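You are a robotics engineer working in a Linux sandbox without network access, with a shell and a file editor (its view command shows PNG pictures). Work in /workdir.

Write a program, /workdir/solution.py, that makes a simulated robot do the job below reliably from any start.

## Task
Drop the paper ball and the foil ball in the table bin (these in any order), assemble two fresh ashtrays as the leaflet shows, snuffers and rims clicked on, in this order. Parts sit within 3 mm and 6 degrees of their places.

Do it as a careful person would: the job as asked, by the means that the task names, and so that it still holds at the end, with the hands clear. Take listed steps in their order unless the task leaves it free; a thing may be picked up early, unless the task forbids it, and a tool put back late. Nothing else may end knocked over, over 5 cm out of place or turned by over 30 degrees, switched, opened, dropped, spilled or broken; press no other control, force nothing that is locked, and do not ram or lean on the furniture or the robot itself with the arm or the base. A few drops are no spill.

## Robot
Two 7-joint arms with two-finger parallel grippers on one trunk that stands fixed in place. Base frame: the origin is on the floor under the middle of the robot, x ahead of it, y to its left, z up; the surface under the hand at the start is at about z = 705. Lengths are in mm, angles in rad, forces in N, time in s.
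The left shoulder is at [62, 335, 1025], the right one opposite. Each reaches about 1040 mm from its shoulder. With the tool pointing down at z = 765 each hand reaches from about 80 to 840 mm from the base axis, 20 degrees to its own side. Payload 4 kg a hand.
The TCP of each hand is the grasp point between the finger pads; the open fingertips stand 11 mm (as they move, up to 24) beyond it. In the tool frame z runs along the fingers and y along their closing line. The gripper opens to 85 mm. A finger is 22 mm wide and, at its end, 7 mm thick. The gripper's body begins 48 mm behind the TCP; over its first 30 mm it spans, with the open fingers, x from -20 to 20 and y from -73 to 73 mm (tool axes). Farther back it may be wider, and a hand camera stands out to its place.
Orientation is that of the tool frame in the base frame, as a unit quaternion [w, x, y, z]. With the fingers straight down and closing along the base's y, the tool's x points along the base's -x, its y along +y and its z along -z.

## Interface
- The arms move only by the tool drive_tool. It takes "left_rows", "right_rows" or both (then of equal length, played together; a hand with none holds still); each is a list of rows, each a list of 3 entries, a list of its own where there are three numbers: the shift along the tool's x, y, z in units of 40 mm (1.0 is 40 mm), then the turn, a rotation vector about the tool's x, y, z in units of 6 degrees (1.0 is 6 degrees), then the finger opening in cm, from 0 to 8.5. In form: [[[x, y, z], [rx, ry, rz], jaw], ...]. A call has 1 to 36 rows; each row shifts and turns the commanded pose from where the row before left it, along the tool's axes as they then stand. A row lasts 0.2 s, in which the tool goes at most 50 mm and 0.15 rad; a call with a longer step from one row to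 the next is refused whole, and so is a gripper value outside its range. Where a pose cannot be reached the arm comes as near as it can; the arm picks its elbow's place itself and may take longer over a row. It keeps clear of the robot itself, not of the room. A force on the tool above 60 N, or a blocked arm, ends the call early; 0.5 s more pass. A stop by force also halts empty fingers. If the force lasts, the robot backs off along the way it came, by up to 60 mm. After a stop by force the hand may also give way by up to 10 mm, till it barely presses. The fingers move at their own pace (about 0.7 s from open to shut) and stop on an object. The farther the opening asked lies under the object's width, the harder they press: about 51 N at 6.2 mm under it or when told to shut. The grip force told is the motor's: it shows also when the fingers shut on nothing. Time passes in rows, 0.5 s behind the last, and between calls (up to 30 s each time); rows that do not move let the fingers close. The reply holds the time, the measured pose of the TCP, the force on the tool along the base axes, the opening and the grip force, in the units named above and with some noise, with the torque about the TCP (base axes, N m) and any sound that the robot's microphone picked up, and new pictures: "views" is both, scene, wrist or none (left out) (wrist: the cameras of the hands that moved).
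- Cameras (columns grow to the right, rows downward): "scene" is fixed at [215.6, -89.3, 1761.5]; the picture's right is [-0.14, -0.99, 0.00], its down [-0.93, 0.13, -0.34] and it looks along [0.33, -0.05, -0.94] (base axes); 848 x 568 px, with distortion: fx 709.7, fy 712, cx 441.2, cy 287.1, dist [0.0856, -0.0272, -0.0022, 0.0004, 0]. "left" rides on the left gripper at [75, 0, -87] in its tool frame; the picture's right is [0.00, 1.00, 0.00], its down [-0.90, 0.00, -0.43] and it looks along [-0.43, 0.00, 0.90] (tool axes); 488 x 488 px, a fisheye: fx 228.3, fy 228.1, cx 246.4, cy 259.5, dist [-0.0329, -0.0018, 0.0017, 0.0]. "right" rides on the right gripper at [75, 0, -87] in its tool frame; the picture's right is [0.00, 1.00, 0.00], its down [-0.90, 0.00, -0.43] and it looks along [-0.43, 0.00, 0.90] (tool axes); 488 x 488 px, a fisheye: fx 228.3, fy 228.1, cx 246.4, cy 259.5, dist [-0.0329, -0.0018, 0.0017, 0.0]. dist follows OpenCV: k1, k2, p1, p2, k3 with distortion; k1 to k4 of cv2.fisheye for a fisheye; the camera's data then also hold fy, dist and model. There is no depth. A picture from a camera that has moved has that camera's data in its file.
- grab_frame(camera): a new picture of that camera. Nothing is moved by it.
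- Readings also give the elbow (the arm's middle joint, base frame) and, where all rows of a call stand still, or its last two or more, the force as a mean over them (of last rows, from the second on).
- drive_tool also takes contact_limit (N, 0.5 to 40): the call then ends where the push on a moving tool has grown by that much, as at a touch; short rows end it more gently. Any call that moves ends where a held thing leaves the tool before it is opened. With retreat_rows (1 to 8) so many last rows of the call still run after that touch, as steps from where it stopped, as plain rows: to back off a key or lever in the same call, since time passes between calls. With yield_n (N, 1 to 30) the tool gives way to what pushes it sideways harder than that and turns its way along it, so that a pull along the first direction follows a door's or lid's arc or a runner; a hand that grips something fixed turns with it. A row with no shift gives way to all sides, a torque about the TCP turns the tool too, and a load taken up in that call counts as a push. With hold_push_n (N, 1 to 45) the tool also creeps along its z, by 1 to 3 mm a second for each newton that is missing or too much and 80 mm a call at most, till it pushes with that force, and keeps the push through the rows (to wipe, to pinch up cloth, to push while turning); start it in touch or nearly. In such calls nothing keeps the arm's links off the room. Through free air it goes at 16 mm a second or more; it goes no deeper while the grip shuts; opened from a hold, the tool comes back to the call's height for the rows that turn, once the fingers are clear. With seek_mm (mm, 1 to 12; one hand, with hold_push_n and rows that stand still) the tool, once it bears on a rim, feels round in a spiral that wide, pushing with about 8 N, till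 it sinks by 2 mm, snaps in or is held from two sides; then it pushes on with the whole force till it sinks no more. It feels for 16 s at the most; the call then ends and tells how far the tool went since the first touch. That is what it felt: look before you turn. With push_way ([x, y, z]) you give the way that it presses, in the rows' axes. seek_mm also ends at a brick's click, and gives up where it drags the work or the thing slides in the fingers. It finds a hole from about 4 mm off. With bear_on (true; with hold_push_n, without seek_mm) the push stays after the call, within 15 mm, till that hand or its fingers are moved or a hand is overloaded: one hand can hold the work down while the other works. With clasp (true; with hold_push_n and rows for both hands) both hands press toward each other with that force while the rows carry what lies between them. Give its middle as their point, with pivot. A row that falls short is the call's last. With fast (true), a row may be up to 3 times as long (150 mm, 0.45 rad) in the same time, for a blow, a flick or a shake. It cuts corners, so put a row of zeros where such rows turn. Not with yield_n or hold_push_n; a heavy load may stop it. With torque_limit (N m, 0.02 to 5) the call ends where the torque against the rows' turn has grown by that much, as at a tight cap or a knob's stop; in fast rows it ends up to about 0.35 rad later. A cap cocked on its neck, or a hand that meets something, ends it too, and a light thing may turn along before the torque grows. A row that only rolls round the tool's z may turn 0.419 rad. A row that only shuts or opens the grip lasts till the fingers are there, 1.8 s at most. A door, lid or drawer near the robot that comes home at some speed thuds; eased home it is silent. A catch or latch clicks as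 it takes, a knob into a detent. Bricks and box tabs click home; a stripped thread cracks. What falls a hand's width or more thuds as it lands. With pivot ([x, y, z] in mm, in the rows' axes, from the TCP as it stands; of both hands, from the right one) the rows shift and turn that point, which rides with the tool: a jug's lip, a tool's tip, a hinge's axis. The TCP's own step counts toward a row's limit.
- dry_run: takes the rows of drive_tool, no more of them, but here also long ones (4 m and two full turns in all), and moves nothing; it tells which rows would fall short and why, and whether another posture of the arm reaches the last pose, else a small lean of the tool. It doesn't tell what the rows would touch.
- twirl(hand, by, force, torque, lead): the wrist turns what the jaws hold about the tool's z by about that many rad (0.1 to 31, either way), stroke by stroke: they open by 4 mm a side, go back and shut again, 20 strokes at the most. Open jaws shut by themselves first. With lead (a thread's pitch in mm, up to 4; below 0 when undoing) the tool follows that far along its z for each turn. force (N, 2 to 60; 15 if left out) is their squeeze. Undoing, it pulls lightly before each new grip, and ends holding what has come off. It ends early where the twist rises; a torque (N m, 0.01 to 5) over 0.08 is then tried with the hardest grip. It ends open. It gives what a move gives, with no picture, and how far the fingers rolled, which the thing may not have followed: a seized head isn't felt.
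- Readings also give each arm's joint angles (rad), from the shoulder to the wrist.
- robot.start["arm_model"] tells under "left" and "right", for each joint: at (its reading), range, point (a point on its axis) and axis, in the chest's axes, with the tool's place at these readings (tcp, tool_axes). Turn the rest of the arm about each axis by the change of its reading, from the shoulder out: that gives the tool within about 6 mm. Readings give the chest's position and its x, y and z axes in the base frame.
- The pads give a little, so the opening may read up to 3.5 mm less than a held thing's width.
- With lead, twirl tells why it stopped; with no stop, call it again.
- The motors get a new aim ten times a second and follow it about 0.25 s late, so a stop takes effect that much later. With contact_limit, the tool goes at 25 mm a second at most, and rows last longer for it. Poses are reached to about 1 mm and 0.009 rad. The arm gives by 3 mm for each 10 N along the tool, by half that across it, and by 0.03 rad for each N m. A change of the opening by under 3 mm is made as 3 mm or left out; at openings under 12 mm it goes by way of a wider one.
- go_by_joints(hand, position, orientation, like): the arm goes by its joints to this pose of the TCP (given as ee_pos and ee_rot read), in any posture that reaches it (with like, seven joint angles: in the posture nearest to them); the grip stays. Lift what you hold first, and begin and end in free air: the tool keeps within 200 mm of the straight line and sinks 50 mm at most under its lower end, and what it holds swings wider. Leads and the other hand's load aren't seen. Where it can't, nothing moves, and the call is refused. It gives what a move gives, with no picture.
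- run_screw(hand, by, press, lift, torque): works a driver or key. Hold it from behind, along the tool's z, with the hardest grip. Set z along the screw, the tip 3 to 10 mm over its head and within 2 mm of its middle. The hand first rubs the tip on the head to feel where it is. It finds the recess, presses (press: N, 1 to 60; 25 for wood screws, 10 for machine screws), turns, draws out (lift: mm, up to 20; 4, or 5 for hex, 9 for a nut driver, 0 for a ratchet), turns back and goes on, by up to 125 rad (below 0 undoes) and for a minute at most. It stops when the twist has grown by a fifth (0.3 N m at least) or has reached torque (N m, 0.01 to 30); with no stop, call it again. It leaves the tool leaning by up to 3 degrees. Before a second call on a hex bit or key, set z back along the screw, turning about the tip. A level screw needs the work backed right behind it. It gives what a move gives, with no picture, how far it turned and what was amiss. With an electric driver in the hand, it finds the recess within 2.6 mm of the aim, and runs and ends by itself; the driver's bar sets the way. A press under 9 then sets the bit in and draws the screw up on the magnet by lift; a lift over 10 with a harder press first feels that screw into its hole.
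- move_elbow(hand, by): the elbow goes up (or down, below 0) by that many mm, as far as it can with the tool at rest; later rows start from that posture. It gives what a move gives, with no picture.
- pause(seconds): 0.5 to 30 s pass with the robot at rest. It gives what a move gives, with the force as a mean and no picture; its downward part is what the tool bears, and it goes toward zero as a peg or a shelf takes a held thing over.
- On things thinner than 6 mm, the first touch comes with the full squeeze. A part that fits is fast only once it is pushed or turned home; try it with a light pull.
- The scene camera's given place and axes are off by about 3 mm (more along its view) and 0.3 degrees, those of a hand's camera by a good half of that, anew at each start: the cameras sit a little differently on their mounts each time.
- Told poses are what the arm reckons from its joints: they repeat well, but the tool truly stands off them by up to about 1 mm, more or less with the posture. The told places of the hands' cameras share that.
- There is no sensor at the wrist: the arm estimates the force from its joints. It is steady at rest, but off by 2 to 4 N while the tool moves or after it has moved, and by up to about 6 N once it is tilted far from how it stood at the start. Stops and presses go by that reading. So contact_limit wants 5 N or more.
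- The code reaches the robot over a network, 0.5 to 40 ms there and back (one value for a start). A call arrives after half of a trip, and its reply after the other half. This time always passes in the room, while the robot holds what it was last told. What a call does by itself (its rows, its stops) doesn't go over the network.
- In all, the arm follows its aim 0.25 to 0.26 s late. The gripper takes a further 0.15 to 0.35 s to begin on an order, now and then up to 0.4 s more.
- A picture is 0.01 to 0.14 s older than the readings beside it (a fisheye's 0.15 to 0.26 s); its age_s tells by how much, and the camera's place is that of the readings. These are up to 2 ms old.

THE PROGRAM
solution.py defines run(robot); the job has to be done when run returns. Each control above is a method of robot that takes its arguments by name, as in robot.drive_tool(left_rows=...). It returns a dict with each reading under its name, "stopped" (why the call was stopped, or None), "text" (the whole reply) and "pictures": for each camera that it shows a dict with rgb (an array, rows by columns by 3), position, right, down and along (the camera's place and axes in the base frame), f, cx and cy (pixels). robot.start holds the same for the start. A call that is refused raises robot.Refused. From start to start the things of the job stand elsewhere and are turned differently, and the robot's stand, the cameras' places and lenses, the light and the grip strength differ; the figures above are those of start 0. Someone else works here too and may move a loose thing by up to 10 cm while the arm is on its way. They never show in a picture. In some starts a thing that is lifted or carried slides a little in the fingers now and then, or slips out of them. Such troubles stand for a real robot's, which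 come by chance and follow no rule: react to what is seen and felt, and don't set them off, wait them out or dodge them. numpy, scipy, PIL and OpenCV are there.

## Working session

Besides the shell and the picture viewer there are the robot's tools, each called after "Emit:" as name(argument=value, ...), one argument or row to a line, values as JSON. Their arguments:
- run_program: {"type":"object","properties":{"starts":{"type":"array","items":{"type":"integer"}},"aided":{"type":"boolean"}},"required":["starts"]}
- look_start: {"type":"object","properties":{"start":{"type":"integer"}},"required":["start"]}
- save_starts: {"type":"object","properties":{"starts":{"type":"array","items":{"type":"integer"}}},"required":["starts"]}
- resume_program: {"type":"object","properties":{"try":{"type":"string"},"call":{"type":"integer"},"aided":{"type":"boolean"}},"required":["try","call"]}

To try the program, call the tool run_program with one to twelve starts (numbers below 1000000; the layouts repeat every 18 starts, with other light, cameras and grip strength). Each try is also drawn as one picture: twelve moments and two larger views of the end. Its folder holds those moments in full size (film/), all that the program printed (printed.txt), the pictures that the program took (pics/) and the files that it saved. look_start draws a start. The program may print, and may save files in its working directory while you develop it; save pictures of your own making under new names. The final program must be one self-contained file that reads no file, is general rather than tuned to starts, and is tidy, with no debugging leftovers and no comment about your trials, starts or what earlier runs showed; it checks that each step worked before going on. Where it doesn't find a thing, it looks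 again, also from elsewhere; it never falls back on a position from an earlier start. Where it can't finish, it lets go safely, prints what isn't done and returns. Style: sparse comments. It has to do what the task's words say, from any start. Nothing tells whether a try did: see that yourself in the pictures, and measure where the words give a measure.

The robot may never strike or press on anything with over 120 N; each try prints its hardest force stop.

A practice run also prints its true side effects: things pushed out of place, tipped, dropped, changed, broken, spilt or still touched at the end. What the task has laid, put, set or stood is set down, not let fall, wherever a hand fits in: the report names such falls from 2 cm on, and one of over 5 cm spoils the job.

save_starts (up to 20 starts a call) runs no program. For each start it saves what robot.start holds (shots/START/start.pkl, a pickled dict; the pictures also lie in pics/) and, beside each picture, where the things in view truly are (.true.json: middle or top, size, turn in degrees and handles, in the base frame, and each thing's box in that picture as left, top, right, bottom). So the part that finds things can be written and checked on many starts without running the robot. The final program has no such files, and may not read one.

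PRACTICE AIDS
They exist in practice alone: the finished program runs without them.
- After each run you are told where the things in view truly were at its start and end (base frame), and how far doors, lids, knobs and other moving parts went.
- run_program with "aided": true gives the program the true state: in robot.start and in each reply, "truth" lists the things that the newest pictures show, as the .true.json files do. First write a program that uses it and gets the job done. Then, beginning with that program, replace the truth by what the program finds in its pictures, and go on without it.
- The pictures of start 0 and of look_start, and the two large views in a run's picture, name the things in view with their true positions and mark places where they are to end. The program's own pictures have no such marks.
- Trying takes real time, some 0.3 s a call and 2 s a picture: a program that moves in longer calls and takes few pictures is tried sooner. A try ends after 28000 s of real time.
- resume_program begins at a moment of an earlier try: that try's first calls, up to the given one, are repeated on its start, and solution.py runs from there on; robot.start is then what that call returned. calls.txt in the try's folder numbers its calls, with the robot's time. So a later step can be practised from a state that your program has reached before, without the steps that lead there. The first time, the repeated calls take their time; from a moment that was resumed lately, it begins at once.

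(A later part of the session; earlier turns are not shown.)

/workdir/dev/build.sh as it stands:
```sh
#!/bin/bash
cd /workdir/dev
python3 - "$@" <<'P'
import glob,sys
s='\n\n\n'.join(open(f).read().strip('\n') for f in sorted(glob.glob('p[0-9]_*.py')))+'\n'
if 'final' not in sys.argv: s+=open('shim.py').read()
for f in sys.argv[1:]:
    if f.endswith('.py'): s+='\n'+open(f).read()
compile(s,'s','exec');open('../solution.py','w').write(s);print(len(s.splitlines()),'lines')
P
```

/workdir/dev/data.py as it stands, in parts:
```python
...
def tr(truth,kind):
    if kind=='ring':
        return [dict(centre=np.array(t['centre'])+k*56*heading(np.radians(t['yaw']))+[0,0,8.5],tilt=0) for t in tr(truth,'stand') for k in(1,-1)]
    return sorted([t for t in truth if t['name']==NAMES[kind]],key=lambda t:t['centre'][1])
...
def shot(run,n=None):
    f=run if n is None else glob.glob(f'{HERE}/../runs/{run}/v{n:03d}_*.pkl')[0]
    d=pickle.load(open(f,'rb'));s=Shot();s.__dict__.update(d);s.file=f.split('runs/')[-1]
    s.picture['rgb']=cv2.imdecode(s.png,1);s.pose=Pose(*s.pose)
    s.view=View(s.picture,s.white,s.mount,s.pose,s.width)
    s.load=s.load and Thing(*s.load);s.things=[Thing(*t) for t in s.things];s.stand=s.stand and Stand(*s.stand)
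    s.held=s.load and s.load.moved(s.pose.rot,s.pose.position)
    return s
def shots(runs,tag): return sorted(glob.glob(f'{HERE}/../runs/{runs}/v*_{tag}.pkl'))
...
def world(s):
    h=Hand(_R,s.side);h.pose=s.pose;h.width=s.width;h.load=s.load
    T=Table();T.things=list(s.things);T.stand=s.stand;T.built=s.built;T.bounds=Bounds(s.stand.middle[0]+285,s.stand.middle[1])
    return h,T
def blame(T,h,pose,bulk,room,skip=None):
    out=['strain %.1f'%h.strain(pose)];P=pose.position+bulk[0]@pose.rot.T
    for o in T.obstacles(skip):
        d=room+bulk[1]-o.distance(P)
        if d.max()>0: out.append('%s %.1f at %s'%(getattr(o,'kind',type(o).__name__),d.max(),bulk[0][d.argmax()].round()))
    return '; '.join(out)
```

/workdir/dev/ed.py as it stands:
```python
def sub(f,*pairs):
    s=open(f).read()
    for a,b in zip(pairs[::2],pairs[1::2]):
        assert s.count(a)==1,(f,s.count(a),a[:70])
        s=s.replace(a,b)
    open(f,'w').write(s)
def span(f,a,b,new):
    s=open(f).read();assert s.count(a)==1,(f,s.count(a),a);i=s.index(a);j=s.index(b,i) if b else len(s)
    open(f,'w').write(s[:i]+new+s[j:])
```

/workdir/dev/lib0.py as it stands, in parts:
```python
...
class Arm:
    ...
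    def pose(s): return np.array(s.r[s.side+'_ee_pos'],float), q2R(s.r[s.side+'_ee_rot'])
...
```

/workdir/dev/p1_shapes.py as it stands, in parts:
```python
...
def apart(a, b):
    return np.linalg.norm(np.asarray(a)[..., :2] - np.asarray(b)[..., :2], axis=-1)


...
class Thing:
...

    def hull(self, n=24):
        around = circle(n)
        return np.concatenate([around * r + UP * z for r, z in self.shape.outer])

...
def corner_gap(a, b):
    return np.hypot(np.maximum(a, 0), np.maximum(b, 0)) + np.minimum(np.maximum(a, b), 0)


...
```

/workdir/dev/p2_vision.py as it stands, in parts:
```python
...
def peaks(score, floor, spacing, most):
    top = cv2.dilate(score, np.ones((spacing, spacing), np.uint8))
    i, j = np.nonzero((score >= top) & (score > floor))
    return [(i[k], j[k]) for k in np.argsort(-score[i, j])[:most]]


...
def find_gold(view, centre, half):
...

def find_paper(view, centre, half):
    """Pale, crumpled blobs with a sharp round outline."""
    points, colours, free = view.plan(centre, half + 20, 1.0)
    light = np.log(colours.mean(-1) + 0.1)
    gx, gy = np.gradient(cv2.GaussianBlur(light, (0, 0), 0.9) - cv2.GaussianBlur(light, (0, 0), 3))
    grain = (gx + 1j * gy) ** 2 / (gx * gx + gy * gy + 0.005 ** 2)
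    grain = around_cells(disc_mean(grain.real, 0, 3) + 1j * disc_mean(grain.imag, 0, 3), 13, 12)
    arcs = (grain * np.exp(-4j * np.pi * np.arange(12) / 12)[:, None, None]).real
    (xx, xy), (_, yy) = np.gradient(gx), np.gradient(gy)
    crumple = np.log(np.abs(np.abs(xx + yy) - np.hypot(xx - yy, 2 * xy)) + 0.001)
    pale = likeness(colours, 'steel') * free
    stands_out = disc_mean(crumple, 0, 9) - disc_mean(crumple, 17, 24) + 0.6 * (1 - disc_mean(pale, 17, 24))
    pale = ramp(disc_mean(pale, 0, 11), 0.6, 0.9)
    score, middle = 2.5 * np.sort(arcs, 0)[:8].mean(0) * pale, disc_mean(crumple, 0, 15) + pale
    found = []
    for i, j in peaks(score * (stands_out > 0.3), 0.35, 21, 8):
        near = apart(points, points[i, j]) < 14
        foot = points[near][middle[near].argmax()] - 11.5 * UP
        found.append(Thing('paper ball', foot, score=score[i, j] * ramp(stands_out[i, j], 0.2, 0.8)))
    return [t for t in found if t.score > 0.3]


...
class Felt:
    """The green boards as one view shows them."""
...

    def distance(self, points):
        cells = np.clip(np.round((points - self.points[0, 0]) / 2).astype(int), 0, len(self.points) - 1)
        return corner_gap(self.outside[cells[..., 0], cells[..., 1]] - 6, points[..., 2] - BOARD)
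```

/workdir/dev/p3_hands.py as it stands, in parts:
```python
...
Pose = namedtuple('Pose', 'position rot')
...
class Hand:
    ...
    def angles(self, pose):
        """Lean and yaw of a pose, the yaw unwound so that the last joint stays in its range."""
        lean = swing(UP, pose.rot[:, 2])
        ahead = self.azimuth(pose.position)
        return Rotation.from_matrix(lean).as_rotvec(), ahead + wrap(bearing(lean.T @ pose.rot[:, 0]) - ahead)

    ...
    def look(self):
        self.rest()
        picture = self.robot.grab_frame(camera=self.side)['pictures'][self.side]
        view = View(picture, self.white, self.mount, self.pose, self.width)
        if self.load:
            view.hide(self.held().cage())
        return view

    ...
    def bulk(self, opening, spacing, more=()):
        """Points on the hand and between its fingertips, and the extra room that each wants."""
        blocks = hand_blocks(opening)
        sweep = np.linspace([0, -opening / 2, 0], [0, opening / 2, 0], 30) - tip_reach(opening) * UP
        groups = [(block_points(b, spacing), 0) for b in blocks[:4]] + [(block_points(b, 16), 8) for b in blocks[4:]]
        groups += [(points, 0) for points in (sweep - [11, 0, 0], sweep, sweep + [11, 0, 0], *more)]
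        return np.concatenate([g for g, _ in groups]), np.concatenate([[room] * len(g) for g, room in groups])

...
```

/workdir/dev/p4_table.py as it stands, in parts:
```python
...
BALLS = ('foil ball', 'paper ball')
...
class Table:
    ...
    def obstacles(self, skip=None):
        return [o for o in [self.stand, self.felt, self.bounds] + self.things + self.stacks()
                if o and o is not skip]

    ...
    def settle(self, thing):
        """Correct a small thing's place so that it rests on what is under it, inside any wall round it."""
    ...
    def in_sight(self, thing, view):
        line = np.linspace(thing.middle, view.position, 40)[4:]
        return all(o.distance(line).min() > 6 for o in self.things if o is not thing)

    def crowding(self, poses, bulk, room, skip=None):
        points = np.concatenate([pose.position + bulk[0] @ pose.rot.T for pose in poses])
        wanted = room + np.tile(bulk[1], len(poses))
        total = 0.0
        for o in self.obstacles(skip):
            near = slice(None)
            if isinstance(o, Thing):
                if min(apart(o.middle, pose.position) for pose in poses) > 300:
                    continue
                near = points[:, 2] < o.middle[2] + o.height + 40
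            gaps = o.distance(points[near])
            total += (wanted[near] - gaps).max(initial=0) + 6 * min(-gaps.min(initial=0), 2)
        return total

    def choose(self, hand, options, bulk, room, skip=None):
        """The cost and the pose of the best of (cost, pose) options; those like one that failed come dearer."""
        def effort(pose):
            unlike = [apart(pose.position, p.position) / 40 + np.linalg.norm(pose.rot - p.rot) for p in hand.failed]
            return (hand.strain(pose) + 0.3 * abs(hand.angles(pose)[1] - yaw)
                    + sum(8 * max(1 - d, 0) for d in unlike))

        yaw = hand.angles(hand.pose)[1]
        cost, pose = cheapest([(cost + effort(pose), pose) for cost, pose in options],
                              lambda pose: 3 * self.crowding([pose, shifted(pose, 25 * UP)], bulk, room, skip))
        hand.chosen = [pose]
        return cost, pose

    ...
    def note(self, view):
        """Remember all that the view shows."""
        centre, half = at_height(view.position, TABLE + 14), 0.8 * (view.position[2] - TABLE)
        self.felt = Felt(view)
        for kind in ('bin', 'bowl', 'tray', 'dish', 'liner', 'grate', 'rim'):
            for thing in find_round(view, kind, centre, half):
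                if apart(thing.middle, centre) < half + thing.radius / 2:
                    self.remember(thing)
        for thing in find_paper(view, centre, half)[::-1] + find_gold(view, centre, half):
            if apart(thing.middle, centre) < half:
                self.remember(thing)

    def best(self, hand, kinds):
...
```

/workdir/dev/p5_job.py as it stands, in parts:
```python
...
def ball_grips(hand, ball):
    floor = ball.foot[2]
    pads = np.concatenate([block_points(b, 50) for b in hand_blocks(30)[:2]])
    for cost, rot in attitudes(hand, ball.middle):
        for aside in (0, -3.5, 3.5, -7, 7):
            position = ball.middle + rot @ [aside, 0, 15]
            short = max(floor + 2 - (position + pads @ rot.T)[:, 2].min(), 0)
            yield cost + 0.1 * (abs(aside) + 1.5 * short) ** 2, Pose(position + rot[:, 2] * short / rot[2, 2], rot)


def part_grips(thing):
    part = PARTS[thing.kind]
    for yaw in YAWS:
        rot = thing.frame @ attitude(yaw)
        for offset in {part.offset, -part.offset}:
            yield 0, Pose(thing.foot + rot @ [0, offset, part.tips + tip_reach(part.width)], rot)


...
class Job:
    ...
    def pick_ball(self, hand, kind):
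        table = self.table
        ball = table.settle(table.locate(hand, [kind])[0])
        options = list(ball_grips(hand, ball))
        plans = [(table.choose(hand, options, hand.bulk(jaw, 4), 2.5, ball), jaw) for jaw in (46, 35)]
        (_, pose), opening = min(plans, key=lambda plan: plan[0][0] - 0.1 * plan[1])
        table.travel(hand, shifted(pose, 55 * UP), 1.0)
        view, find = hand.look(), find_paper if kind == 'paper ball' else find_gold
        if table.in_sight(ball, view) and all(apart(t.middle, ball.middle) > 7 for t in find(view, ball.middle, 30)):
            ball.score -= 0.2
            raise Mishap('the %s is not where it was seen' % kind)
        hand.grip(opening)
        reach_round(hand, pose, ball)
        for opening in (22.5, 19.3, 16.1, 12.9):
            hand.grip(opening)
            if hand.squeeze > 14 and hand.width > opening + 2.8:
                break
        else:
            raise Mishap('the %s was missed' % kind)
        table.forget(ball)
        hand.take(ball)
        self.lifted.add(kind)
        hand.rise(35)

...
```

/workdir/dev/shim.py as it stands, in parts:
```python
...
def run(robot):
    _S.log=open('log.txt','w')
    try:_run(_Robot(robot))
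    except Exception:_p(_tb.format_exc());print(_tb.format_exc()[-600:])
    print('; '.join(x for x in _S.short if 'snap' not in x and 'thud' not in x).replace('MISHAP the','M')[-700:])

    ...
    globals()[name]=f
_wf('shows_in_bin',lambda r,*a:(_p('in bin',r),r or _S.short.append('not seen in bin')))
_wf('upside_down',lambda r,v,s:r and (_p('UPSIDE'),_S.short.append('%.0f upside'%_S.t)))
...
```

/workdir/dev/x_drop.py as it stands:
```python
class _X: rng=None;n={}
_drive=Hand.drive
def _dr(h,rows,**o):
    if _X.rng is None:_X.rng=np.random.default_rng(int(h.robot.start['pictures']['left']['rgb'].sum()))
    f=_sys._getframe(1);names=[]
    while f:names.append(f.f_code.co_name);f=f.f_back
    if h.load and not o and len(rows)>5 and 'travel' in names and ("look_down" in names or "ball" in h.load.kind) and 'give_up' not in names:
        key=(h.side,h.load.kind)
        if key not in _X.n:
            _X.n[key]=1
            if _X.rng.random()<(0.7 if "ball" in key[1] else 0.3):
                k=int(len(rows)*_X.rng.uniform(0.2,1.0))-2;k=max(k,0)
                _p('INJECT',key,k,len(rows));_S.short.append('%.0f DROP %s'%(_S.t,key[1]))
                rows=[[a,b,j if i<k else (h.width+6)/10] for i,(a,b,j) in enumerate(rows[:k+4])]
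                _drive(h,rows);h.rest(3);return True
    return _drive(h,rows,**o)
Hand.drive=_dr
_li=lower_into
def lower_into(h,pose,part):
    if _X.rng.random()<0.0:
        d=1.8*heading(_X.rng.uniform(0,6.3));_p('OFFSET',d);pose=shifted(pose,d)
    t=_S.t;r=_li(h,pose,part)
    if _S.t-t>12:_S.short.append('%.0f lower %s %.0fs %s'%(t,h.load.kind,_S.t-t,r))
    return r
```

View /workdir/view/b.png

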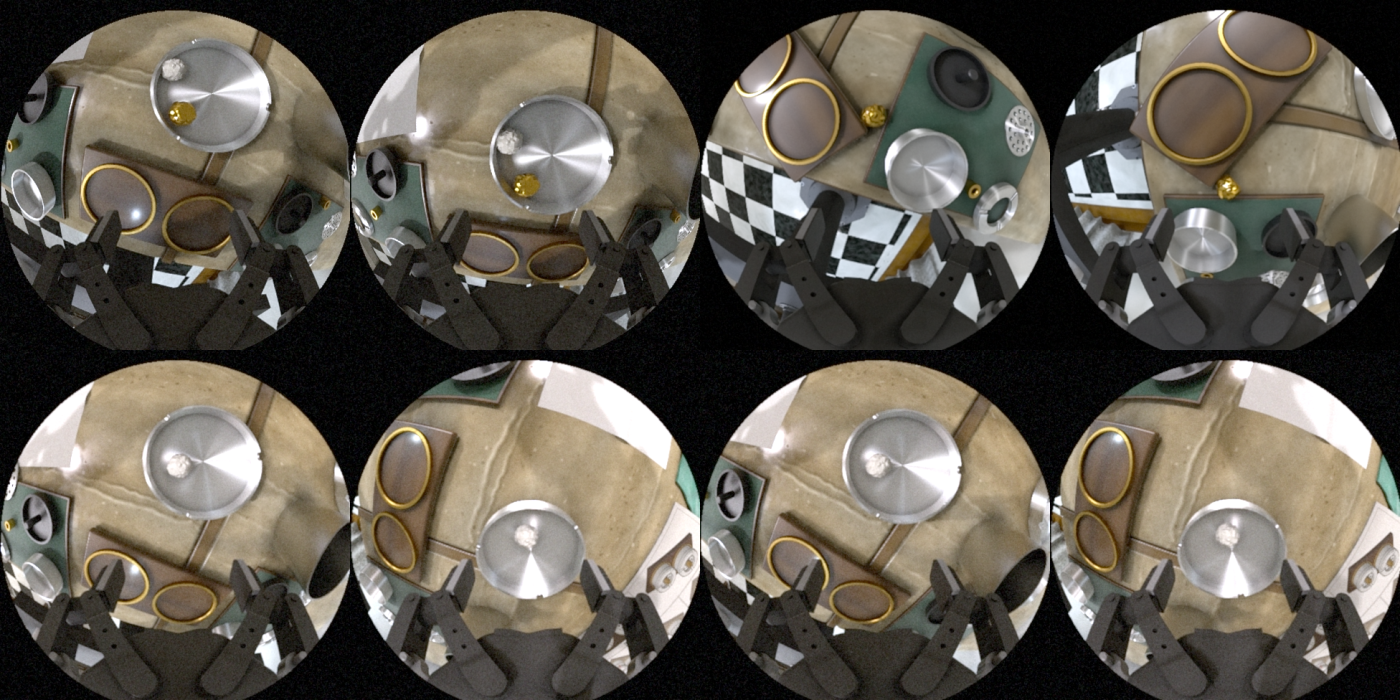

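```bash
cd /workdir/dev; python3 - <<'E'
from ed import *
span('p1_shapes.py',"    def distance(self, points):\n        d = points - self.foot","    def hull(",'''    def distance(self, points, origin=None):
        """From the points to the thing. Seen from an origin, all that lies beyond a wall counts as solid."""
        d = points - self.foot
        z = d @ self.axis
        r = np.sqrt(np.maximum((d * d).sum(-1) - z * z, 0))
        gaps = []
        for r0, r1, top in self.shape.solid:
            side = np.maximum(r - r1, r0 - r) if r0 else r - r1
            if origin is not None:
                side = r0 - r if apart(origin, self.middle) < r0 else r - r1
            gaps.append(corner_gap(side, np.maximum(z - top, -z)))
        return np.min(gaps, 0)

''')
span('p4_table.py',"        for o in self.obstacles(skip):\n            near = slice","    def choose(",'''        for o in self.obstacles(skip):
            near, weight = slice(None), 1.0
            if not isinstance(o, Thing):
                gaps = o.distance(points)
            elif min(apart(o.middle, pose.position) for pose in poses) < 300:
                near, weight = points[:, 2] < o.middle[2] + o.height + 40, 0.3 if o.kind in BALLS else 1.0
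                gaps = o.distance(points[near], skip and skip.middle)
            else:
                continue
            total += weight * ((wanted[near] - gaps).max(initial=0) + 6 * min(-gaps.min(initial=0), 2))
        return total

''')
sub('p4_table.py','''        self.felt = Felt(view)
''','''        self.felt = Felt(view)
        self.things = [t for t in self.things if t.kind not in BALLS or apart(t.middle, centre) > 50]
''')
sub('p2_vision.py',"def find_paper(view, centre, half):","def find_paper(view, centre, half, least=0.3):",
"peaks(score * (stands_out > 0.3), 0.35, 21, 8)","peaks(score * (stands_out > 0.3), least, 21, 8)","if t.score > 0.3]","if t.score > least]")
span('p5_job.py',"        for aside in (0, -3.5, 3.5, -7, 7):\n","def part_grips",'''        for aside in (0, -3.5, 3.5, -7, 7):
            position = ball.middle + rot @ [aside, 0, 15]
            least = max(floor + 2 - (position + pads @ rot.T)[:, 2].min(), 0) / rot[2, 2]
            for short in {least, max(least, 6.5)}:
                yield cost + 0.1 * (abs(aside) + 1.5 * short) ** 2, Pose(position + rot[:, 2] * short, rot)


''')
E
cat > t_a.py <<'E'
from data import *
R={True:[],False:[]}
for f in shots('0[01][012389]*','pick_ball'):
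    s=shot(f)
    B=min([t for t in s.things if t.kind in BALLS],key=lambda t:apart(t.middle,s.pose.position),default=None)
    q=tr(s.truth,'paper ball')
    if not B or B.kind!='paper ball': continue
    true=bool(q and apart(q[0]['centre'],B.middle)<5)
    if q and 5<=apart(q[0]['centre'],B.middle)<15: continue
    sc=max([t.score for t in find_paper(s.view,B.middle,30,0) if apart(t.middle,B.middle)<7],default=-1)
    R[true].append(sc)
for k,v in R.items():print(k,np.sort(v))
E
python3 t_a.py
```

```text
True [0.13 0.15 0.18 0.23 0.33 0.35 0.38 0.43 0.51 0.52 0.52 0.58 0.59 0.6  0.6  0.62 0.62 0.64 0.65 0.66 0.66 0.67 0.67 0.67 0.69 0.69 0.7  0.72 0.73 0.74 0.74 0.77 0.78 0.79 0.79 0.82 0.83 0.83 0.83
 0.84 0.85 0.86 0.9  0.91 0.94 0.95 0.96 0.98 1.   1.03 1.06 1.07 1.08 1.11 1.11 1.14 1.18]
False [-1 -1]
```

```bash
cd /workdir/dev; python3 - <<'E'
from ed import *
span('p5_job.py',"        view, find = hand.look()","            ball.score -= 0.2",'''        view = hand.look()
        seen = find_paper(view, ball.middle, 30, 0.1) + find_gold(view, ball.middle, 30)
        if table.in_sight(ball, view) and all(apart(t.middle, ball.middle) > 7 for t in seen):
''')
E
sed -i "s/,r or _S.short.append('not seen in bin')//; s/print(_tb.format_exc()\[-600:\])/print(_tb.format_exc()[-200:])/" shim.py
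cat > t_a.py <<'E'
from data import *
for r,n in (('013_start66',17),('013_start64',18),('012_start64',22),('012_start59',15)):
    s=shot(r,n-1);h,T=world(s);T.note(s.view)
    k='paper ball' if r=='012_start64' else 'foil ball'
    b=T.settle(T.best(h,[k]));t0=time.time();o=list(ball_grips(h,b))
    for jaw in (46,35):
        c,p=T.choose(h,o,h.bulk(jaw,4),2.5,b)
        print(r,jaw,'%.1f'%c,b.middle,(b.middle-p.position)@p.rot,np.degrees(np.hstack(h.angles(p))).round(),blame(T,h,p,h.bulk(jaw,4),2.5,b),'%.1fs'%(time.time()-t0))
E
python3 t_a.py; ./build.sh x_drop.py
```

```text
013_start66 46 18.5 [547.43  12.41 720.5 ] [ -7.     0.   -16.94] [  5.  -7.   0. -30.] strain 0.6; tray 1.5 at [ -9.  35. -14.]; paper ball 2.4 at [  9.  35. -14.] 1.3s
013_start66 35 5.8 [547.43  12.41 720.5 ] [ -7.   0. -15.] [ -0.   0.   0. -30.] strain 0.6 1.9s
013_start64 46 25.8 [522.09 -77.56 716.5 ] [  0.    0.  -21.5] [ -0.   0.   0. -40.] strain 0.7; Stand 2.0 at [-11. -13. -21.]; dish 3.1 at [ 14. -37.  17.] 1.8s
013_start64 35 27.6 [522.09 -77.56 716.5 ] [  0.    0.  -21.5] [ -0.   0.   0. -40.] strain 0.7; Stand 2.0 at [-11. -13. -23.]; Felt 0.1 at [  4. -18. -23.]; dish 3.6 at [ 14. -32.  15.] 3.6s
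012_start64 46 67.1 [735.82  19.68 720.5 ] [ -7.     0.   -18.85] [  8. -15.   0.  70.] strain 0.3; tray 4.4 at [-11. -30. -17.] 2.0s
012_start64 35 26.2 [735.82  19.68 720.5 ] [ -7.     0.   -18.85] [  8. -15.   0.  70.] strain 0.3; tray 2.3 at [ -9. -30. -16.] 3.0s
012_start59 46 39.1 [ 680.02 -330.75  716.5 ] [  7.    -0.   -20.84] [  0. -17.   0.  20.] strain 0.1; Felt 2.1 at [-11.  30. -17.]; bin 1.8 at [19. 23. 27.] 2.4s
012_start59 35 38.5 [ 680.02 -330.75  716.5 ] [  7.    -0.   -20.84] [  0. -17.   0.  20.] strain 0.1; Felt 0.5 at [-11.  25. -19.]; bin 3.2 at [19. 18. 25.] 4.7s
1560 lines
```

Emit:
run_program(
  starts=[56,57,59,61,62,63,64,66,70,71],
  aided=true,
)

```text
start 56: the program ran to its end; ended at 407 s after 297 calls; force stops 0; side effects: none; picture: runs/014_start56/film.png
truly, at the start (base frame, mm): paper ball middle [639.0, 139.0, 720.0], turned -98.0 degrees; table bin middle [629.0, -102.0, 755.0], turned -86.0 degrees; foil ball middle [591.0, 13.0, 716.0], turned -47.0 degrees; ashtray stand middle [480.0, 110.0, 716.0], turned -87.0 degrees; steel dish middle [372.0, 360.0, 730.0], turned 103.0 degrees; black liner middle [565.0, 299.0, 730.0], turned 169.0 degrees; steel grate middle [548.0, 410.0, 720.0], turned 163.0 degrees; steel dish middle [367.0, -92.0, 730.0], turned 54.0 degrees; black liner middle [508.0, -102.0, 731.0], turned -90.0 degrees; steel grate middle [508.0, -234.0, 720.0], turned -90.0 degrees; brass snuffer middle [390.0, 228.0, 714.0], turned 175.0 degrees; notched rim middle [424.0, 483.0, 720.0], turned 169.0 degrees; brass snuffer middle [489.0, -316.0, 714.0], turned 0.0 degrees; notched rim middle [393.0, -234.0, 720.0], turned -180.0 degrees; green parts board middle [448.0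, 368.0, 709.0], turned -90.0 degrees; green parts board middle [448.0, -168.0, 709.0], turned -90.0 degrees
truly, at the end (base frame, mm): paper ball middle [629.0, -95.0, 720.0], turned -173.0 degrees; table bin middle [629.0, -102.0, 755.0], turned -86.0 degrees; foil ball middle [635.0, -69.0, 719.0], turned 46.0 degrees; ashtray stand middle [480.0, 110.0, 716.0], turned -87.0 degrees; steel dish middle [477.0, 166.0, 738.0], turned 63.0 degrees; black liner middle [465.0, 252.0, 739.0], turned 145.0 degrees; steel grate middle [548.0, 410.0, 720.0], turned 163.0 degrees; steel dish middle [482.0, 54.0, 738.0], turned 61.0 degrees; black liner middle [483.0, 55.0, 743.0], turned -50.0 degrees; steel grate middle [508.0, -234.0, 720.0], turned -90.0 degrees; brass snuffer middle [390.0, 228.0, 714.0], turned 175.0 degrees; notched rim middle [424.0, 483.0, 720.0], turned 169.0 degrees; brass snuffer middle [489.0, -316.0, 714.0], turned 0.0 degrees; notched rim middle [393.0, -234.0, 720.0], turned -180.0 degrees; green parts board middle [448.0, -168.0, 709.0], turned -90.0 degrees; green parts board middle [448.0, 368.0, 709.0], turned -90.0 degrees
Stopped, as the liner was not found. Not done: the left liner, the right grate, the left grate, the right snuffer, the left snuffer, the right rim, the left rim.
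114 M paper ball was missed; 167 DROP dish; 170 M dish slipped out; 219 DROP dish; 222 M dish slipped out; 303 DROP liner; 307 M liner slipped out

start 57: the program ran to its end; ended at 891 s after 665 calls; force stops 0; side effects: none; picture: runs/014_start57/film.png
truly, at the start (base frame, mm): paper ball middle [575.0, -94.0, 720.0], turned -90.0 degrees; table bin middle [578.0, -280.0, 755.0], turned -85.0 degrees; foil ball middle [633.0, -186.0, 716.0], turned 102.0 degrees; ashtray stand middle [420.0, -97.0, 716.0], turned 81.0 degrees; steel dish middle [340.0, 102.0, 730.0], turned -90.0 degrees; black liner middle [509.0, 114.0, 731.0], turned 93.0 degrees; steel grate middle [453.0, 267.0, 720.0], turned -8.0 degrees; steel dish middle [313.0, -317.0, 730.0], turned -46.0 degrees; black liner middle [458.0, -302.0, 731.0], turned -90.0 degrees; steel grate middle [458.0, -434.0, 720.0], turned -90.0 degrees; brass snuffer middle [402.0, 168.0, 722.0], turned 180.0 degrees; notched rim middle [343.0, 234.0, 720.0], turned 180.0 degrees; brass snuffer middle [402.0, -368.0, 722.0], turned 180.0 degrees; notched rim middle [321.0, -479.0, 719.0], turned -128.0 degrees; green parts board middle [398.0, -368.0, 709.0], turned -90.0 degrees; shallow used ashtray middle [575.0, -120.0, 717.0], turned -90.0 degrees
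truly, at the end (base frame, mm): paper ball middle [566.0, -251.0, 720.0], turned -41.0 degrees; table bin middle [578.0, -279.0, 755.0], turned -85.0 degrees; foil ball middle [587.0, -304.0, 720.0], turned 40.0 degrees; ashtray stand middle [420.0, -100.0, 716.0], turned 82.0 degrees; steel dish middle [429.0, -44.0, 738.0], turned -119.0 degrees; black liner middle [430.0, -44.0, 743.0], turned 42.0 degrees; steel grate middle [453.0, 267.0, 720.0], turned -8.0 degrees; steel dish middle [413.0, -154.0, 738.0], turned 84.0 degrees; black liner middle [414.0, -154.0, 743.0], turned -13.0 degrees; steel grate middle [335.0, -200.0, 724.0], turned -75.0 degrees; brass snuffer middle [402.0, 168.0, 722.0], turned 180.0 degrees; notched rim middle [343.0, 234.0, 720.0], turned 180.0 degrees; brass snuffer middle [402.0, -368.0, 722.0], turned 180.0 degrees; notched rim middle [321.0, -479.0, 719.0], turned -128.0 degrees; green parts board middle [398.0, -368.0, 709.0], turned -90.0 degrees; green parts board middle [398.0, 168.0, 709.0], turned -90.0 degrees
Stopped, as the grate is not where it was seen. Not done: the right grate, the left grate, the right snuffer, the left snuffer, the right rim, the left rim.
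h; 448 MISHAP a pose is out of reach; 458 M grate is not where it was seen; 472 MISHAP a pose is out of reach; 581 MISHAP a pose is out of reach; 585 STOP  the arm was blocked; the commanded pose is now the mea; 585 MISHAP a move was stopped; 588 STOP  the arm was blocked (hand on the other arm); the comma; 588 MISHAP a move was stopped; 620 MISHAP a pose is out of reach; 631 M grate is not where it was seen; 645 MISHAP a pose is out of reach; 663 M grate is not where it was seen; 678 MISHAP a pose is out of reach; 695 MISHAP a pose is out of reach; 706 M grate is not where it was seen; 720 MISHAP a pose is out of reach; 834 MISHAP a pose is out of reach; 880 M grate is not where it was seen

start 59: the program ran to its end; ended at 697 s after 515 calls; force stops 0; side effects: none; picture: runs/014_start59/film.png
truly, at the start (base frame, mm): paper ball middle [742.0, -91.0, 720.0], turned -90.0 degrees; table bin middle [734.0, -298.0, 755.0], turned -88.0 degrees; foil ball middle [756.0, -136.0, 720.0], turned 127.0 degrees; ashtray stand middle [573.0, -100.0, 716.0], turned -90.0 degrees; steel dish middle [490.0, 102.0, 730.0], turned -90.0 degrees; black liner middle [641.0, 121.0, 731.0], turned 162.0 degrees; steel grate middle [608.0, 290.0, 720.0], turned -5.0 degrees; steel dish middle [493.0, -315.0, 730.0], turned 20.0 degrees; black liner middle [617.0, -271.0, 731.0], turned 86.0 degrees; steel grate middle [608.0, -434.0, 720.0], turned -90.0 degrees; brass snuffer middle [461.0, 174.0, 722.0], turned -117.0 degrees; notched rim middle [489.0, 263.0, 720.0], turned -160.0 degrees; brass snuffer middle [633.0, -358.0, 722.0], turned -22.0 degrees; notched rim middle [462.0, -496.0, 718.0], turned -123.0 degrees; green parts board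 middle [548.0, -368.0, 709.0], turned -90.0 degrees; green parts board middle [548.0, 168.0, 709.0], turned -90.0 degrees
truly, at the end (base frame, mm): paper ball middle [740.0, -307.0, 721.0], turned -170.0 degrees; table bin middle [732.0, -297.0, 755.0], turned -88.0 degrees; foil ball middle [732.0, -263.0, 720.0], turned 122.0 degrees; ashtray stand middle [573.0, -100.0, 716.0], turned -90.0 degrees; steel dish middle [574.0, -45.0, 738.0], turned -121.0 degrees; black liner middle [574.0, -46.0, 743.0], turned 132.0 degrees; steel grate middle [574.0, -46.0, 748.0], turned -92.0 degrees; steel dish middle [574.0, -157.0, 738.0], turned 60.0 degrees; black liner middle [574.0, -157.0, 743.0], turned 128.0 degrees; steel grate middle [574.0, -157.0, 748.0], turned -88.0 degrees; brass snuffer middle [574.0, -46.0, 764.0], turned -171.0 degrees; notched rim middle [574.0, -45.0, 757.0], turned 150.0 degrees; brass snuffer middle [574.0, -157.0, 764.0], turned 19.0 degrees; notched rim middle [574.0, -157.0, 757.0], turned -89.0 degrees; green parts board middle [548.0, 168.0, 709.0], turned -90.0 degrees; green parts board middle [548.0, -368.0, 709.0], turned -90.0 degrees
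84 DROP foil ball; 88 M foil ball slipped out; 115 MISHAP a pose is out of reach; 301 DROP liner; 304 M liner slipped out; 383 turn grate; 400 DROP grate; 404 M grate slipped out; 459 lower snuffer 12s True; 503 DROP snuffer; 507 M snuffer slipped out; 562 DROP rim; 566 M rim slipped out; 630 DROP rim; 634 M rim slipped out; 678 turn rim

start 61: the program ran to its end; ended at 755 s after 560 calls; force stops 0; side effects: none; picture: runs/014_start61/film.png
truly, at the start (base frame, mm): paper ball middle [753.0, -66.0, 720.0], turned -90.0 degrees; table bin middle [730.0, -255.0, 755.0], turned -91.0 degrees; foil ball middle [697.0, -42.0, 716.0], turned 22.0 degrees; ashtray stand middle [570.0, -54.0, 716.0], turned -90.0 degrees; steel dish middle [490.0, 152.0, 730.0], turned -90.0 degrees; black liner middle [646.0, 134.0, 731.0], turned 19.0 degrees; steel grate middle [644.0, 273.0, 720.0], turned -87.0 degrees; steel dish middle [490.0, -252.0, 730.0], turned -90.0 degrees; black liner middle [608.0, -252.0, 731.0], turned -90.0 degrees; steel grate middle [608.0, -384.0, 720.0], turned -90.0 degrees; brass snuffer middle [602.0, 364.0, 714.0], turned 177.0 degrees; notched rim middle [469.0, 316.0, 719.0], turned -51.0 degrees; brass snuffer middle [552.0, -318.0, 722.0], turned 180.0 degrees; notched rim middle [465.0, -411.0, 720.0], turned -139.0 degrees; green parts board middle [548.0, -318.0, 709.0], turned -90.0 degrees; green parts board middle [548.0, 218.0, 709.0], turned -90.0 degrees
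truly, at the end (base frame, mm): paper ball middle [747.0, -247.0, 721.0], turned -153.0 degrees; table bin middle [730.0, -255.0, 755.0], turned -91.0 degrees; foil ball middle [711.0, -282.0, 720.0], turned 49.0 degrees; ashtray stand middle [570.0, -54.0, 716.0], turned -90.0 degrees; steel dish middle [571.0, 1.0, 738.0], turned -132.0 degrees; black liner middle [572.0, 1.0, 743.0], turned -21.0 degrees; steel grate middle [572.0, 1.0, 748.0], turned -90.0 degrees; steel dish middle [571.0, -110.0, 738.0], turned -71.0 degrees; black liner middle [572.0, -111.0, 743.0], turned -57.0 degrees; steel grate middle [571.0, -111.0, 748.0], turned -91.0 degrees; brass snuffer middle [572.0, 1.0, 764.0], turned 59.0 degrees; notched rim middle [571.0, 1.0, 757.0], turned -91.0 degrees; brass snuffer middle [572.0, -111.0, 764.0], turned -145.0 degrees; notched rim middle [571.0, -110.0, 757.0], turned -87.0 degrees; green parts board middle [548.0, 218.0, 709.0], turned -90.0 degrees; green parts board middle [548.0, -318.0, 709.0], turned -90.0 degrees
84 DROP foil ball; 89 M foil ball slipped out; 173 M dish slipped out; 187 DROP dish; 190 M dish slipped out; 268 DROP liner; 271 M liner slipped out; 294 lower liner 15s True; 354 M grate is not where it was seen; 370 DROP grate; 374 M grate slipped out; 454 M snuffer slipped out; 524 M lying snuffer slipped out

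start 62: the program ran to its end; ended at 637 s after 474 calls; force stops 0; side effects: none; picture: runs/014_start62/film.png
truly, at the start (base frame, mm): paper ball middle [530.0, -97.0, 720.0], turned -91.0 degrees; table bin middle [588.0, -285.0, 755.0], turned -90.0 degrees; foil ball middle [505.0, -161.0, 720.0], turned -105.0 degrees; ashtray stand middle [379.0, -99.0, 716.0], turned -91.0 degrees; steel dish middle [340.0, 102.0, 730.0], turned -90.0 degrees; black liner middle [458.0, 102.0, 731.0], turned -90.0 degrees; steel grate middle [489.0, 213.0, 720.0], turned -143.0 degrees; steel dish middle [335.0, -285.0, 730.0], turned -15.0 degrees; black liner middle [458.0, -302.0, 731.0], turned -90.0 degrees; steel grate middle [458.0, -434.0, 720.0], turned -90.0 degrees; brass snuffer middle [402.0, 168.0, 722.0], turned 180.0 degrees; notched rim middle [343.0, 234.0, 720.0], turned 180.0 degrees; brass snuffer middle [402.0, -368.0, 722.0], turned 180.0 degrees; notched rim middle [343.0, -434.0, 720.0], turned 180.0 degrees; green parts board middle [398.0, -368.0, 709.0], turned -90.0 degrees; ashtray middle [598.0, -497.0, 724.0], turned -166.0 degrees
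truly, at the end (base frame, mm): paper ball middle [598.0, -286.0, 721.0], turned -112.0 degrees; table bin middle [588.0, -285.0, 755.0], turned -90.0 degrees; foil ball middle [558.0, -276.0, 719.0], turned 114.0 degrees; ashtray stand middle [379.0, -99.0, 716.0], turned -91.0 degrees; steel dish middle [381.0, -44.0, 738.0], turned -119.0 degrees; black liner middle [381.0, -45.0, 743.0], turned -130.0 degrees; steel grate middle [381.0, -45.0, 748.0], turned 88.0 degrees; steel dish middle [378.0, -155.0, 738.0], turned 56.0 degrees; black liner middle [378.0, -155.0, 743.0], turned -40.0 degrees; steel grate middle [378.0, -155.0, 748.0], turned -91.0 degrees; brass snuffer middle [381.0, -45.0, 764.0], turned 153.0 degrees; notched rim middle [381.0, -44.0, 757.0], turned 150.0 degrees; brass snuffer middle [378.0, -155.0, 764.0], turned -139.0 degrees; notched rim middle [378.0, -155.0, 757.0], turned -92.0 degrees; green parts board middle [398.0, -368.0, 709.0], turned -90.0 degrees; green parts board middle [398.0, 168.0, 709.0], turned -90.0 degrees
82 M fingers do not get round the foil ball; 103 DROP foil ball; 107 M foil ball slipped out; 167 DROP paper ball; 171 M paper ball slipped out; 382 turn grate; 477 DROP snuffer; 480 M snuffer slipped out; 588 DROP rim; 592 M rim slipped out

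start 63: the program ran to its end; ended at 594 s after 448 calls; force stops 0; side effects: none; picture: runs/014_start63/film.png
truly, at the start (base frame, mm): paper ball middle [723.0, -37.0, 720.0], turned -79.0 degrees; table bin middle [738.0, -235.0, 755.0], turned -90.0 degrees; foil ball middle [718.0, -93.0, 720.0], turned 50.0 degrees; ashtray stand middle [572.0, -44.0, 716.0], turned -94.0 degrees; steel dish middle [482.0, 148.0, 730.0], turned -89.0 degrees; black liner middle [618.0, 166.0, 731.0], turned 18.0 degrees; steel grate middle [650.0, 314.0, 719.0], turned -37.0 degrees; steel dish middle [490.0, -252.0, 730.0], turned -90.0 degrees; black liner middle [624.0, -226.0, 731.0], turned -79.0 degrees; steel grate middle [608.0, -384.0, 720.0], turned -90.0 degrees; brass snuffer middle [492.0, 221.0, 722.0], turned -100.0 degrees; notched rim middle [483.0, 319.0, 720.0], turned -81.0 degrees; brass snuffer middle [626.0, -301.0, 722.0], turned 150.0 degrees; notched rim middle [493.0, -384.0, 720.0], turned 180.0 degrees; green parts board middle [548.0, -318.0, 709.0], turned -90.0 degrees; green parts board middle [539.0, 215.0, 709.0], turned -89.0 degrees
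truly, at the end (base frame, mm): paper ball middle [712.0, -238.0, 718.0], turned -30.0 degrees; table bin middle [738.0, -235.0, 755.0], turned -90.0 degrees; foil ball middle [769.0, -244.0, 720.0], turned -140.0 degrees; ashtray stand middle [573.0, -44.0, 716.0], turned -94.0 degrees; black liner middle [577.0, 10.0, 743.0], turned -32.0 degrees; steel grate middle [577.0, 10.0, 748.0], turned -94.0 degrees; steel dish middle [569.0, -100.0, 738.0], turned -49.0 degrees; black liner middle [570.0, -100.0, 743.0], turned -30.0 degrees; steel grate middle [570.0, -100.0, 748.0], turned -95.0 degrees; brass snuffer middle [577.0, 10.0, 764.0], turned -141.0 degrees; notched rim middle [577.0, 11.0, 757.0], turned -91.0 degrees; brass snuffer middle [570.0, -100.0, 764.0], turned -177.0 degrees; notched rim middle [569.0, -100.0, 757.0], turned -96.0 degrees; green parts board middle [548.0, -318.0, 709.0], turned -90.0 degrees; green parts board middle [539.0, 215.0, 709.0], turned -89.0 degrees; ashtray middle [748.0, -447.0, 724.0], turned -166.0 degrees
114 DROP paper ball; 118 M paper ball slipped out; 166 M fingers do not get round the dish; 214 DROP dish; 218 M dish slipped out; 354 turn grate; 446 DROP snuffer; 449 M snuffer slipped out

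start 64: the program ran to its end; ended at 493 s after 361 calls; force stops 0; side effects: grate right on the floor; picture: runs/014_start64/film.png
truly, at the start (base frame, mm): paper ball middle [738.0, 88.0, 720.0], turned -71.0 degrees; table bin middle [727.0, -145.0, 755.0], turned -90.0 degrees; foil ball middle [674.0, -41.0, 716.0], turned -80.0 degrees; ashtray stand middle [529.0, 44.0, 716.0], turned 52.0 degrees; steel dish middle [454.0, 265.0, 730.0], turned 95.0 degrees; black liner middle [604.0, 256.0, 731.0], turned -94.0 degrees; steel grate middle [614.0, 388.0, 720.0], turned -94.0 degrees; steel dish middle [490.0, -152.0, 730.0], turned -90.0 degrees; black liner middle [608.0, -152.0, 731.0], turned -90.0 degrees; steel grate middle [608.0, -284.0, 720.0], turned -90.0 degrees; brass snuffer middle [632.0, 468.0, 714.0], turned 0.0 degrees; notched rim middle [475.0, 433.0, 719.0], turned 109.0 degrees; brass snuffer middle [490.0, -230.0, 722.0], turned -38.0 degrees; notched rim middle [476.0, -312.0, 720.0], turned 103.0 degrees; green parts board middle [548.0, -218.0, 709.0], turned -90.0 degrees; green parts board middle [549.0, 327.0, 709.0], turned -94.0 degrees
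truly, at the end (base frame, mm): table bin middle [728.0, -147.0, 755.0], turned -90.0 degrees; ashtray stand middle [529.0, 42.0, 716.0], turned 52.0 degrees; steel dish middle [564.0, 86.0, 738.0], turned 3.0 degrees; black liner middle [564.0, 85.0, 743.0], turned -155.0 degrees; steel grate middle [614.0, 388.0, 720.0], turned -94.0 degrees; steel dish middle [496.0, -2.0, 738.0], turned -77.0 degrees; black liner middle [496.0, -3.0, 743.0], turned -60.0 degrees; brass snuffer middle [632.0, 468.0, 714.0], turned 0.0 degrees; notched rim middle [475.0, 433.0, 719.0], turned 109.0 degrees; brass snuffer middle [490.0, -230.0, 722.0], turned -38.0 degrees; notched rim middle [476.0, -312.0, 720.0], turned 103.0 degrees; green parts board middle [549.0, 327.0, 709.0], turned -94.0 degrees; green parts board middle [548.0, -218.0, 709.0], turned -90.0 degrees; ashtray middle [748.0, -347.0, 724.0], turned -166.0 degrees; sponge middle [750.0, 530.0, 721.0]; paper tissue middle [775.0, 310.0, 706.0], its own corners [[859.0, 414.0, 706.0], [671.0, 394.0, 705.0], [691.0, 205.0, 706.0], [879.0, 225.0, 706.0]], 100% lying open
Stopped, as the grate was not found. Not done: the right grate, the left grate, the right snuffer, the left snuffer, the right rim, the left rim.
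84 DROP foil ball; 89 M foil ball slipped out; 149 DROP paper ball; 153 M paper ball slipped out; 226 lower dish 23s True; 270 DROP dish; 274 M dish slipped out; 391 DROP grate; 396 M grate slipped out

start 66: the program ran to its end; ended at 702 s after 517 calls; force stops 0; side effects: none; picture: runs/014_start66/film.png
truly, at the start (base frame, mm): paper ball middle [577.0, 14.0, 720.0], turned -77.0 degrees; table bin middle [631.0, -167.0, 755.0], turned -86.0 degrees; foil ball middle [565.0, -34.0, 720.0], turned 19.0 degrees; ashtray stand middle [428.0, -5.0, 716.0], turned -90.0 degrees; steel dish middle [390.0, 202.0, 730.0], turned -90.0 degrees; black liner middle [532.0, 221.0, 731.0], turned -31.0 degrees; steel grate middle [546.0, 355.0, 720.0], turned 61.0 degrees; steel dish middle [379.0, -224.0, 730.0], turned -87.0 degrees; black liner middle [491.0, -201.0, 731.0], turned -165.0 degrees; steel grate middle [498.0, -393.0, 720.0], turned 2.0 degrees; brass snuffer middle [452.0, 268.0, 722.0], turned 180.0 degrees; notched rim middle [402.0, 370.0, 720.0], turned 27.0 degrees; brass snuffer middle [533.0, -273.0, 722.0], turned 12.0 degrees; notched rim middle [371.0, -400.0, 719.0], turned 4.0 degrees; green parts board middle [441.0, -287.0, 709.0], turned -87.0 degrees; green parts board middle [448.0, 268.0, 709.0], turned -90.0 degrees
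truly, at the end (base frame, mm): paper ball middle [602.0, -197.0, 721.0], turned 161.0 degrees; table bin middle [626.0, -220.0, 755.0], turned -87.0 degrees; foil ball middle [629.0, -186.0, 722.0], turned -69.0 degrees; ashtray stand middle [428.0, -4.0, 716.0], turned -90.0 degrees; steel dish middle [429.0, 51.0, 738.0], turned -139.0 degrees; black liner middle [429.0, 51.0, 743.0], turned -106.0 degrees; steel grate middle [428.0, 51.0, 748.0], turned 89.0 degrees; steel dish middle [427.0, -60.0, 738.0], turned -61.0 degrees; black liner middle [427.0, -61.0, 743.0], turned -121.0 degrees; steel grate middle [427.0, -61.0, 748.0], turned 89.0 degrees; brass snuffer middle [429.0, 51.0, 764.0], turned -148.0 degrees; notched rim middle [429.0, 51.0, 757.0], turned -89.0 degrees; brass snuffer middle [427.0, -61.0, 764.0], turned 55.0 degrees; notched rim middle [427.0, -60.0, 757.0], turned 28.0 degrees; green parts board middle [441.0, -287.0, 709.0], turned -87.0 degrees; green parts board middle [448.0, 268.0, 709.0], turned -90.0 degrees
84 DROP foil ball; 87 M foil ball slipped out; 143 DROP paper ball; 146 M paper ball slipped out; 196 DROP dish; 200 M dish slipped out; 310 DROP liner; 314 M liner slipped out; 396 DROP grate; 400 M grate slipped out; 488 DROP snuffer; 492 M snuffer slipped out; 632 DROP rim; 637 M rim slipped out; 684 turn rim

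start 70: the program ran to its end; ended at 528 s after 393 calls; force stops 0; side effects: none; picture: runs/014_start70/film.png
truly, at the start (base frame, mm): paper ball middle [629.0, 67.0, 720.0], turned -58.0 degrees; table bin middle [621.0, -132.0, 755.0], turned -88.0 degrees; foil ball middle [657.0, 23.0, 720.0], turned -58.0 degrees; ashtray stand middle [454.0, 46.0, 716.0], turned -96.0 degrees; steel dish middle [390.0, 252.0, 730.0], turned -90.0 degrees; black liner middle [508.0, 252.0, 731.0], turned -90.0 degrees; steel grate middle [554.0, 370.0, 720.0], turned 22.0 degrees; steel dish middle [367.0, -142.0, 730.0], turned 86.0 degrees; black liner middle [496.0, -153.0, 731.0], turned -91.0 degrees; steel grate middle [495.0, -285.0, 720.0], turned -91.0 degrees; brass snuffer middle [468.0, 349.0, 722.0], turned 49.0 degrees; notched rim middle [385.0, 435.0, 720.0], turned -178.0 degrees; brass snuffer middle [440.0, -219.0, 722.0], turned 179.0 degrees; notched rim middle [355.0, -313.0, 720.0], turned 33.0 degrees; green parts board middle [448.0, 318.0, 709.0], turned -90.0 degrees; green parts board middle [436.0, -219.0, 709.0], turned -91.0 degrees
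truly, at the end (base frame, mm): paper ball middle [598.0, -108.0, 718.0], turned -167.0 degrees; table bin middle [621.0, -132.0, 755.0], turned -88.0 degrees; foil ball middle [622.0, -122.0, 722.0], turned 104.0 degrees; ashtray stand middle [454.0, 46.0, 716.0], turned -97.0 degrees; steel dish middle [461.0, 102.0, 738.0], turned -150.0 degrees; black liner middle [462.0, 102.0, 743.0], turned -141.0 degrees; steel grate middle [462.0, 102.0, 748.0], turned -97.0 degrees; steel dish middle [448.0, -9.0, 738.0], turned 105.0 degrees; black liner middle [449.0, -9.0, 743.0], turned -50.0 degrees; steel grate middle [449.0, -9.0, 748.0], turned -96.0 degrees; brass snuffer middle [462.0, 102.0, 764.0], turned -1.0 degrees; notched rim middle [461.0, 102.0, 757.0], turned 26.0 degrees; brass snuffer middle [449.0, -9.0, 764.0], turned -167.0 degrees; notched rim middle [448.0, -9.0, 757.0], turned 142.0 degrees; green parts board middle [448.0, 318.0, 709.0], turned -90.0 degrees; green parts board middle [436.0, -219.0, 709.0], turned -91.0 degrees
115 DROP paper ball; 121 M paper ball slipped out; 329 DROP snuffer; 332 M snuffer slipped out; 475 DROP rim; 479 M rim slipped out

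start 71: the program ran to its end; ended at 331 s after 229 calls; force stops 0; side effects: dish left on the floor; picture: runs/014_start71/film.png
truly, at the start (base frame, mm): paper ball middle [751.0, -42.0, 720.0], turned -61.0 degrees; table bin middle [729.0, -234.0, 755.0], turned -92.0 degrees; foil ball middle [777.0, -87.0, 720.0], turned -61.0 degrees; ashtray stand middle [557.0, -51.0, 716.0], turned -88.0 degrees; steel dish middle [474.0, 141.0, 730.0], turned 86.0 degrees; black liner middle [605.0, 137.0, 731.0], turned 154.0 degrees; steel grate middle [642.0, 290.0, 720.0], turned -88.0 degrees; steel dish middle [490.0, -252.0, 730.0], turned -90.0 degrees; black liner middle [608.0, -252.0, 731.0], turned -90.0 degrees; steel grate middle [608.0, -384.0, 720.0], turned -90.0 degrees; brass snuffer middle [583.0, 215.0, 722.0], turned -176.0 degrees; notched rim middle [454.0, 351.0, 718.0], turned 149.0 degrees; brass snuffer middle [506.0, -340.0, 722.0], turned 53.0 degrees; notched rim middle [493.0, -439.0, 720.0], turned -1.0 degrees; green parts board middle [548.0, -318.0, 709.0], turned -90.0 degrees; green parts board middle [536.0, 223.0, 709.0], turned -89.0 degrees
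truly, at the end (base frame, mm): paper ball middle [729.0, -261.0, 721.0], turned 148.0 degrees; table bin middle [729.0, -234.0, 755.0], turned -92.0 degrees; foil ball middle [740.0, -216.0, 720.0], turned 19.0 degrees; ashtray stand middle [504.0, -42.0, 716.0], turned -86.0 degrees; black liner middle [605.0, 137.0, 731.0], turned 154.0 degrees; steel grate middle [642.0, 290.0, 720.0], turned -88.0 degrees; steel dish middle [508.0, -99.0, 738.0], turned -59.0 degrees; black liner middle [608.0, -252.0, 731.0], turned -90.0 degrees; steel grate middle [608.0, -384.0, 720.0], turned -90.0 degrees; brass snuffer middle [583.0, 215.0, 722.0], turned -176.0 degrees; notched rim middle [454.0, 351.0, 718.0], turned 149.0 degrees; brass snuffer middle [506.0, -340.0, 722.0], turned 53.0 degrees; notched rim middle [493.0, -439.0, 720.0], turned -1.0 degrees; green parts board middle [536.0, 223.0, 709.0], turned -89.0 degrees; green parts board middle [548.0, -318.0, 709.0], turned -90.0 degrees; ashtray middle [748.0, -447.0, 724.0], turned -166.0 degrees
Stopped, as the dish was not found. Not done: the left dish, the right liner, the left liner, the right grate, the left grate, the right snuffer, the left snuffer, the right rim, the left rim.
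106 DROP foil ball; 110 M foil ball slipped out; 136 DROP paper ball; 140 M paper ball slipped out; 229 DROP dish; 233 M dish slipped out
```

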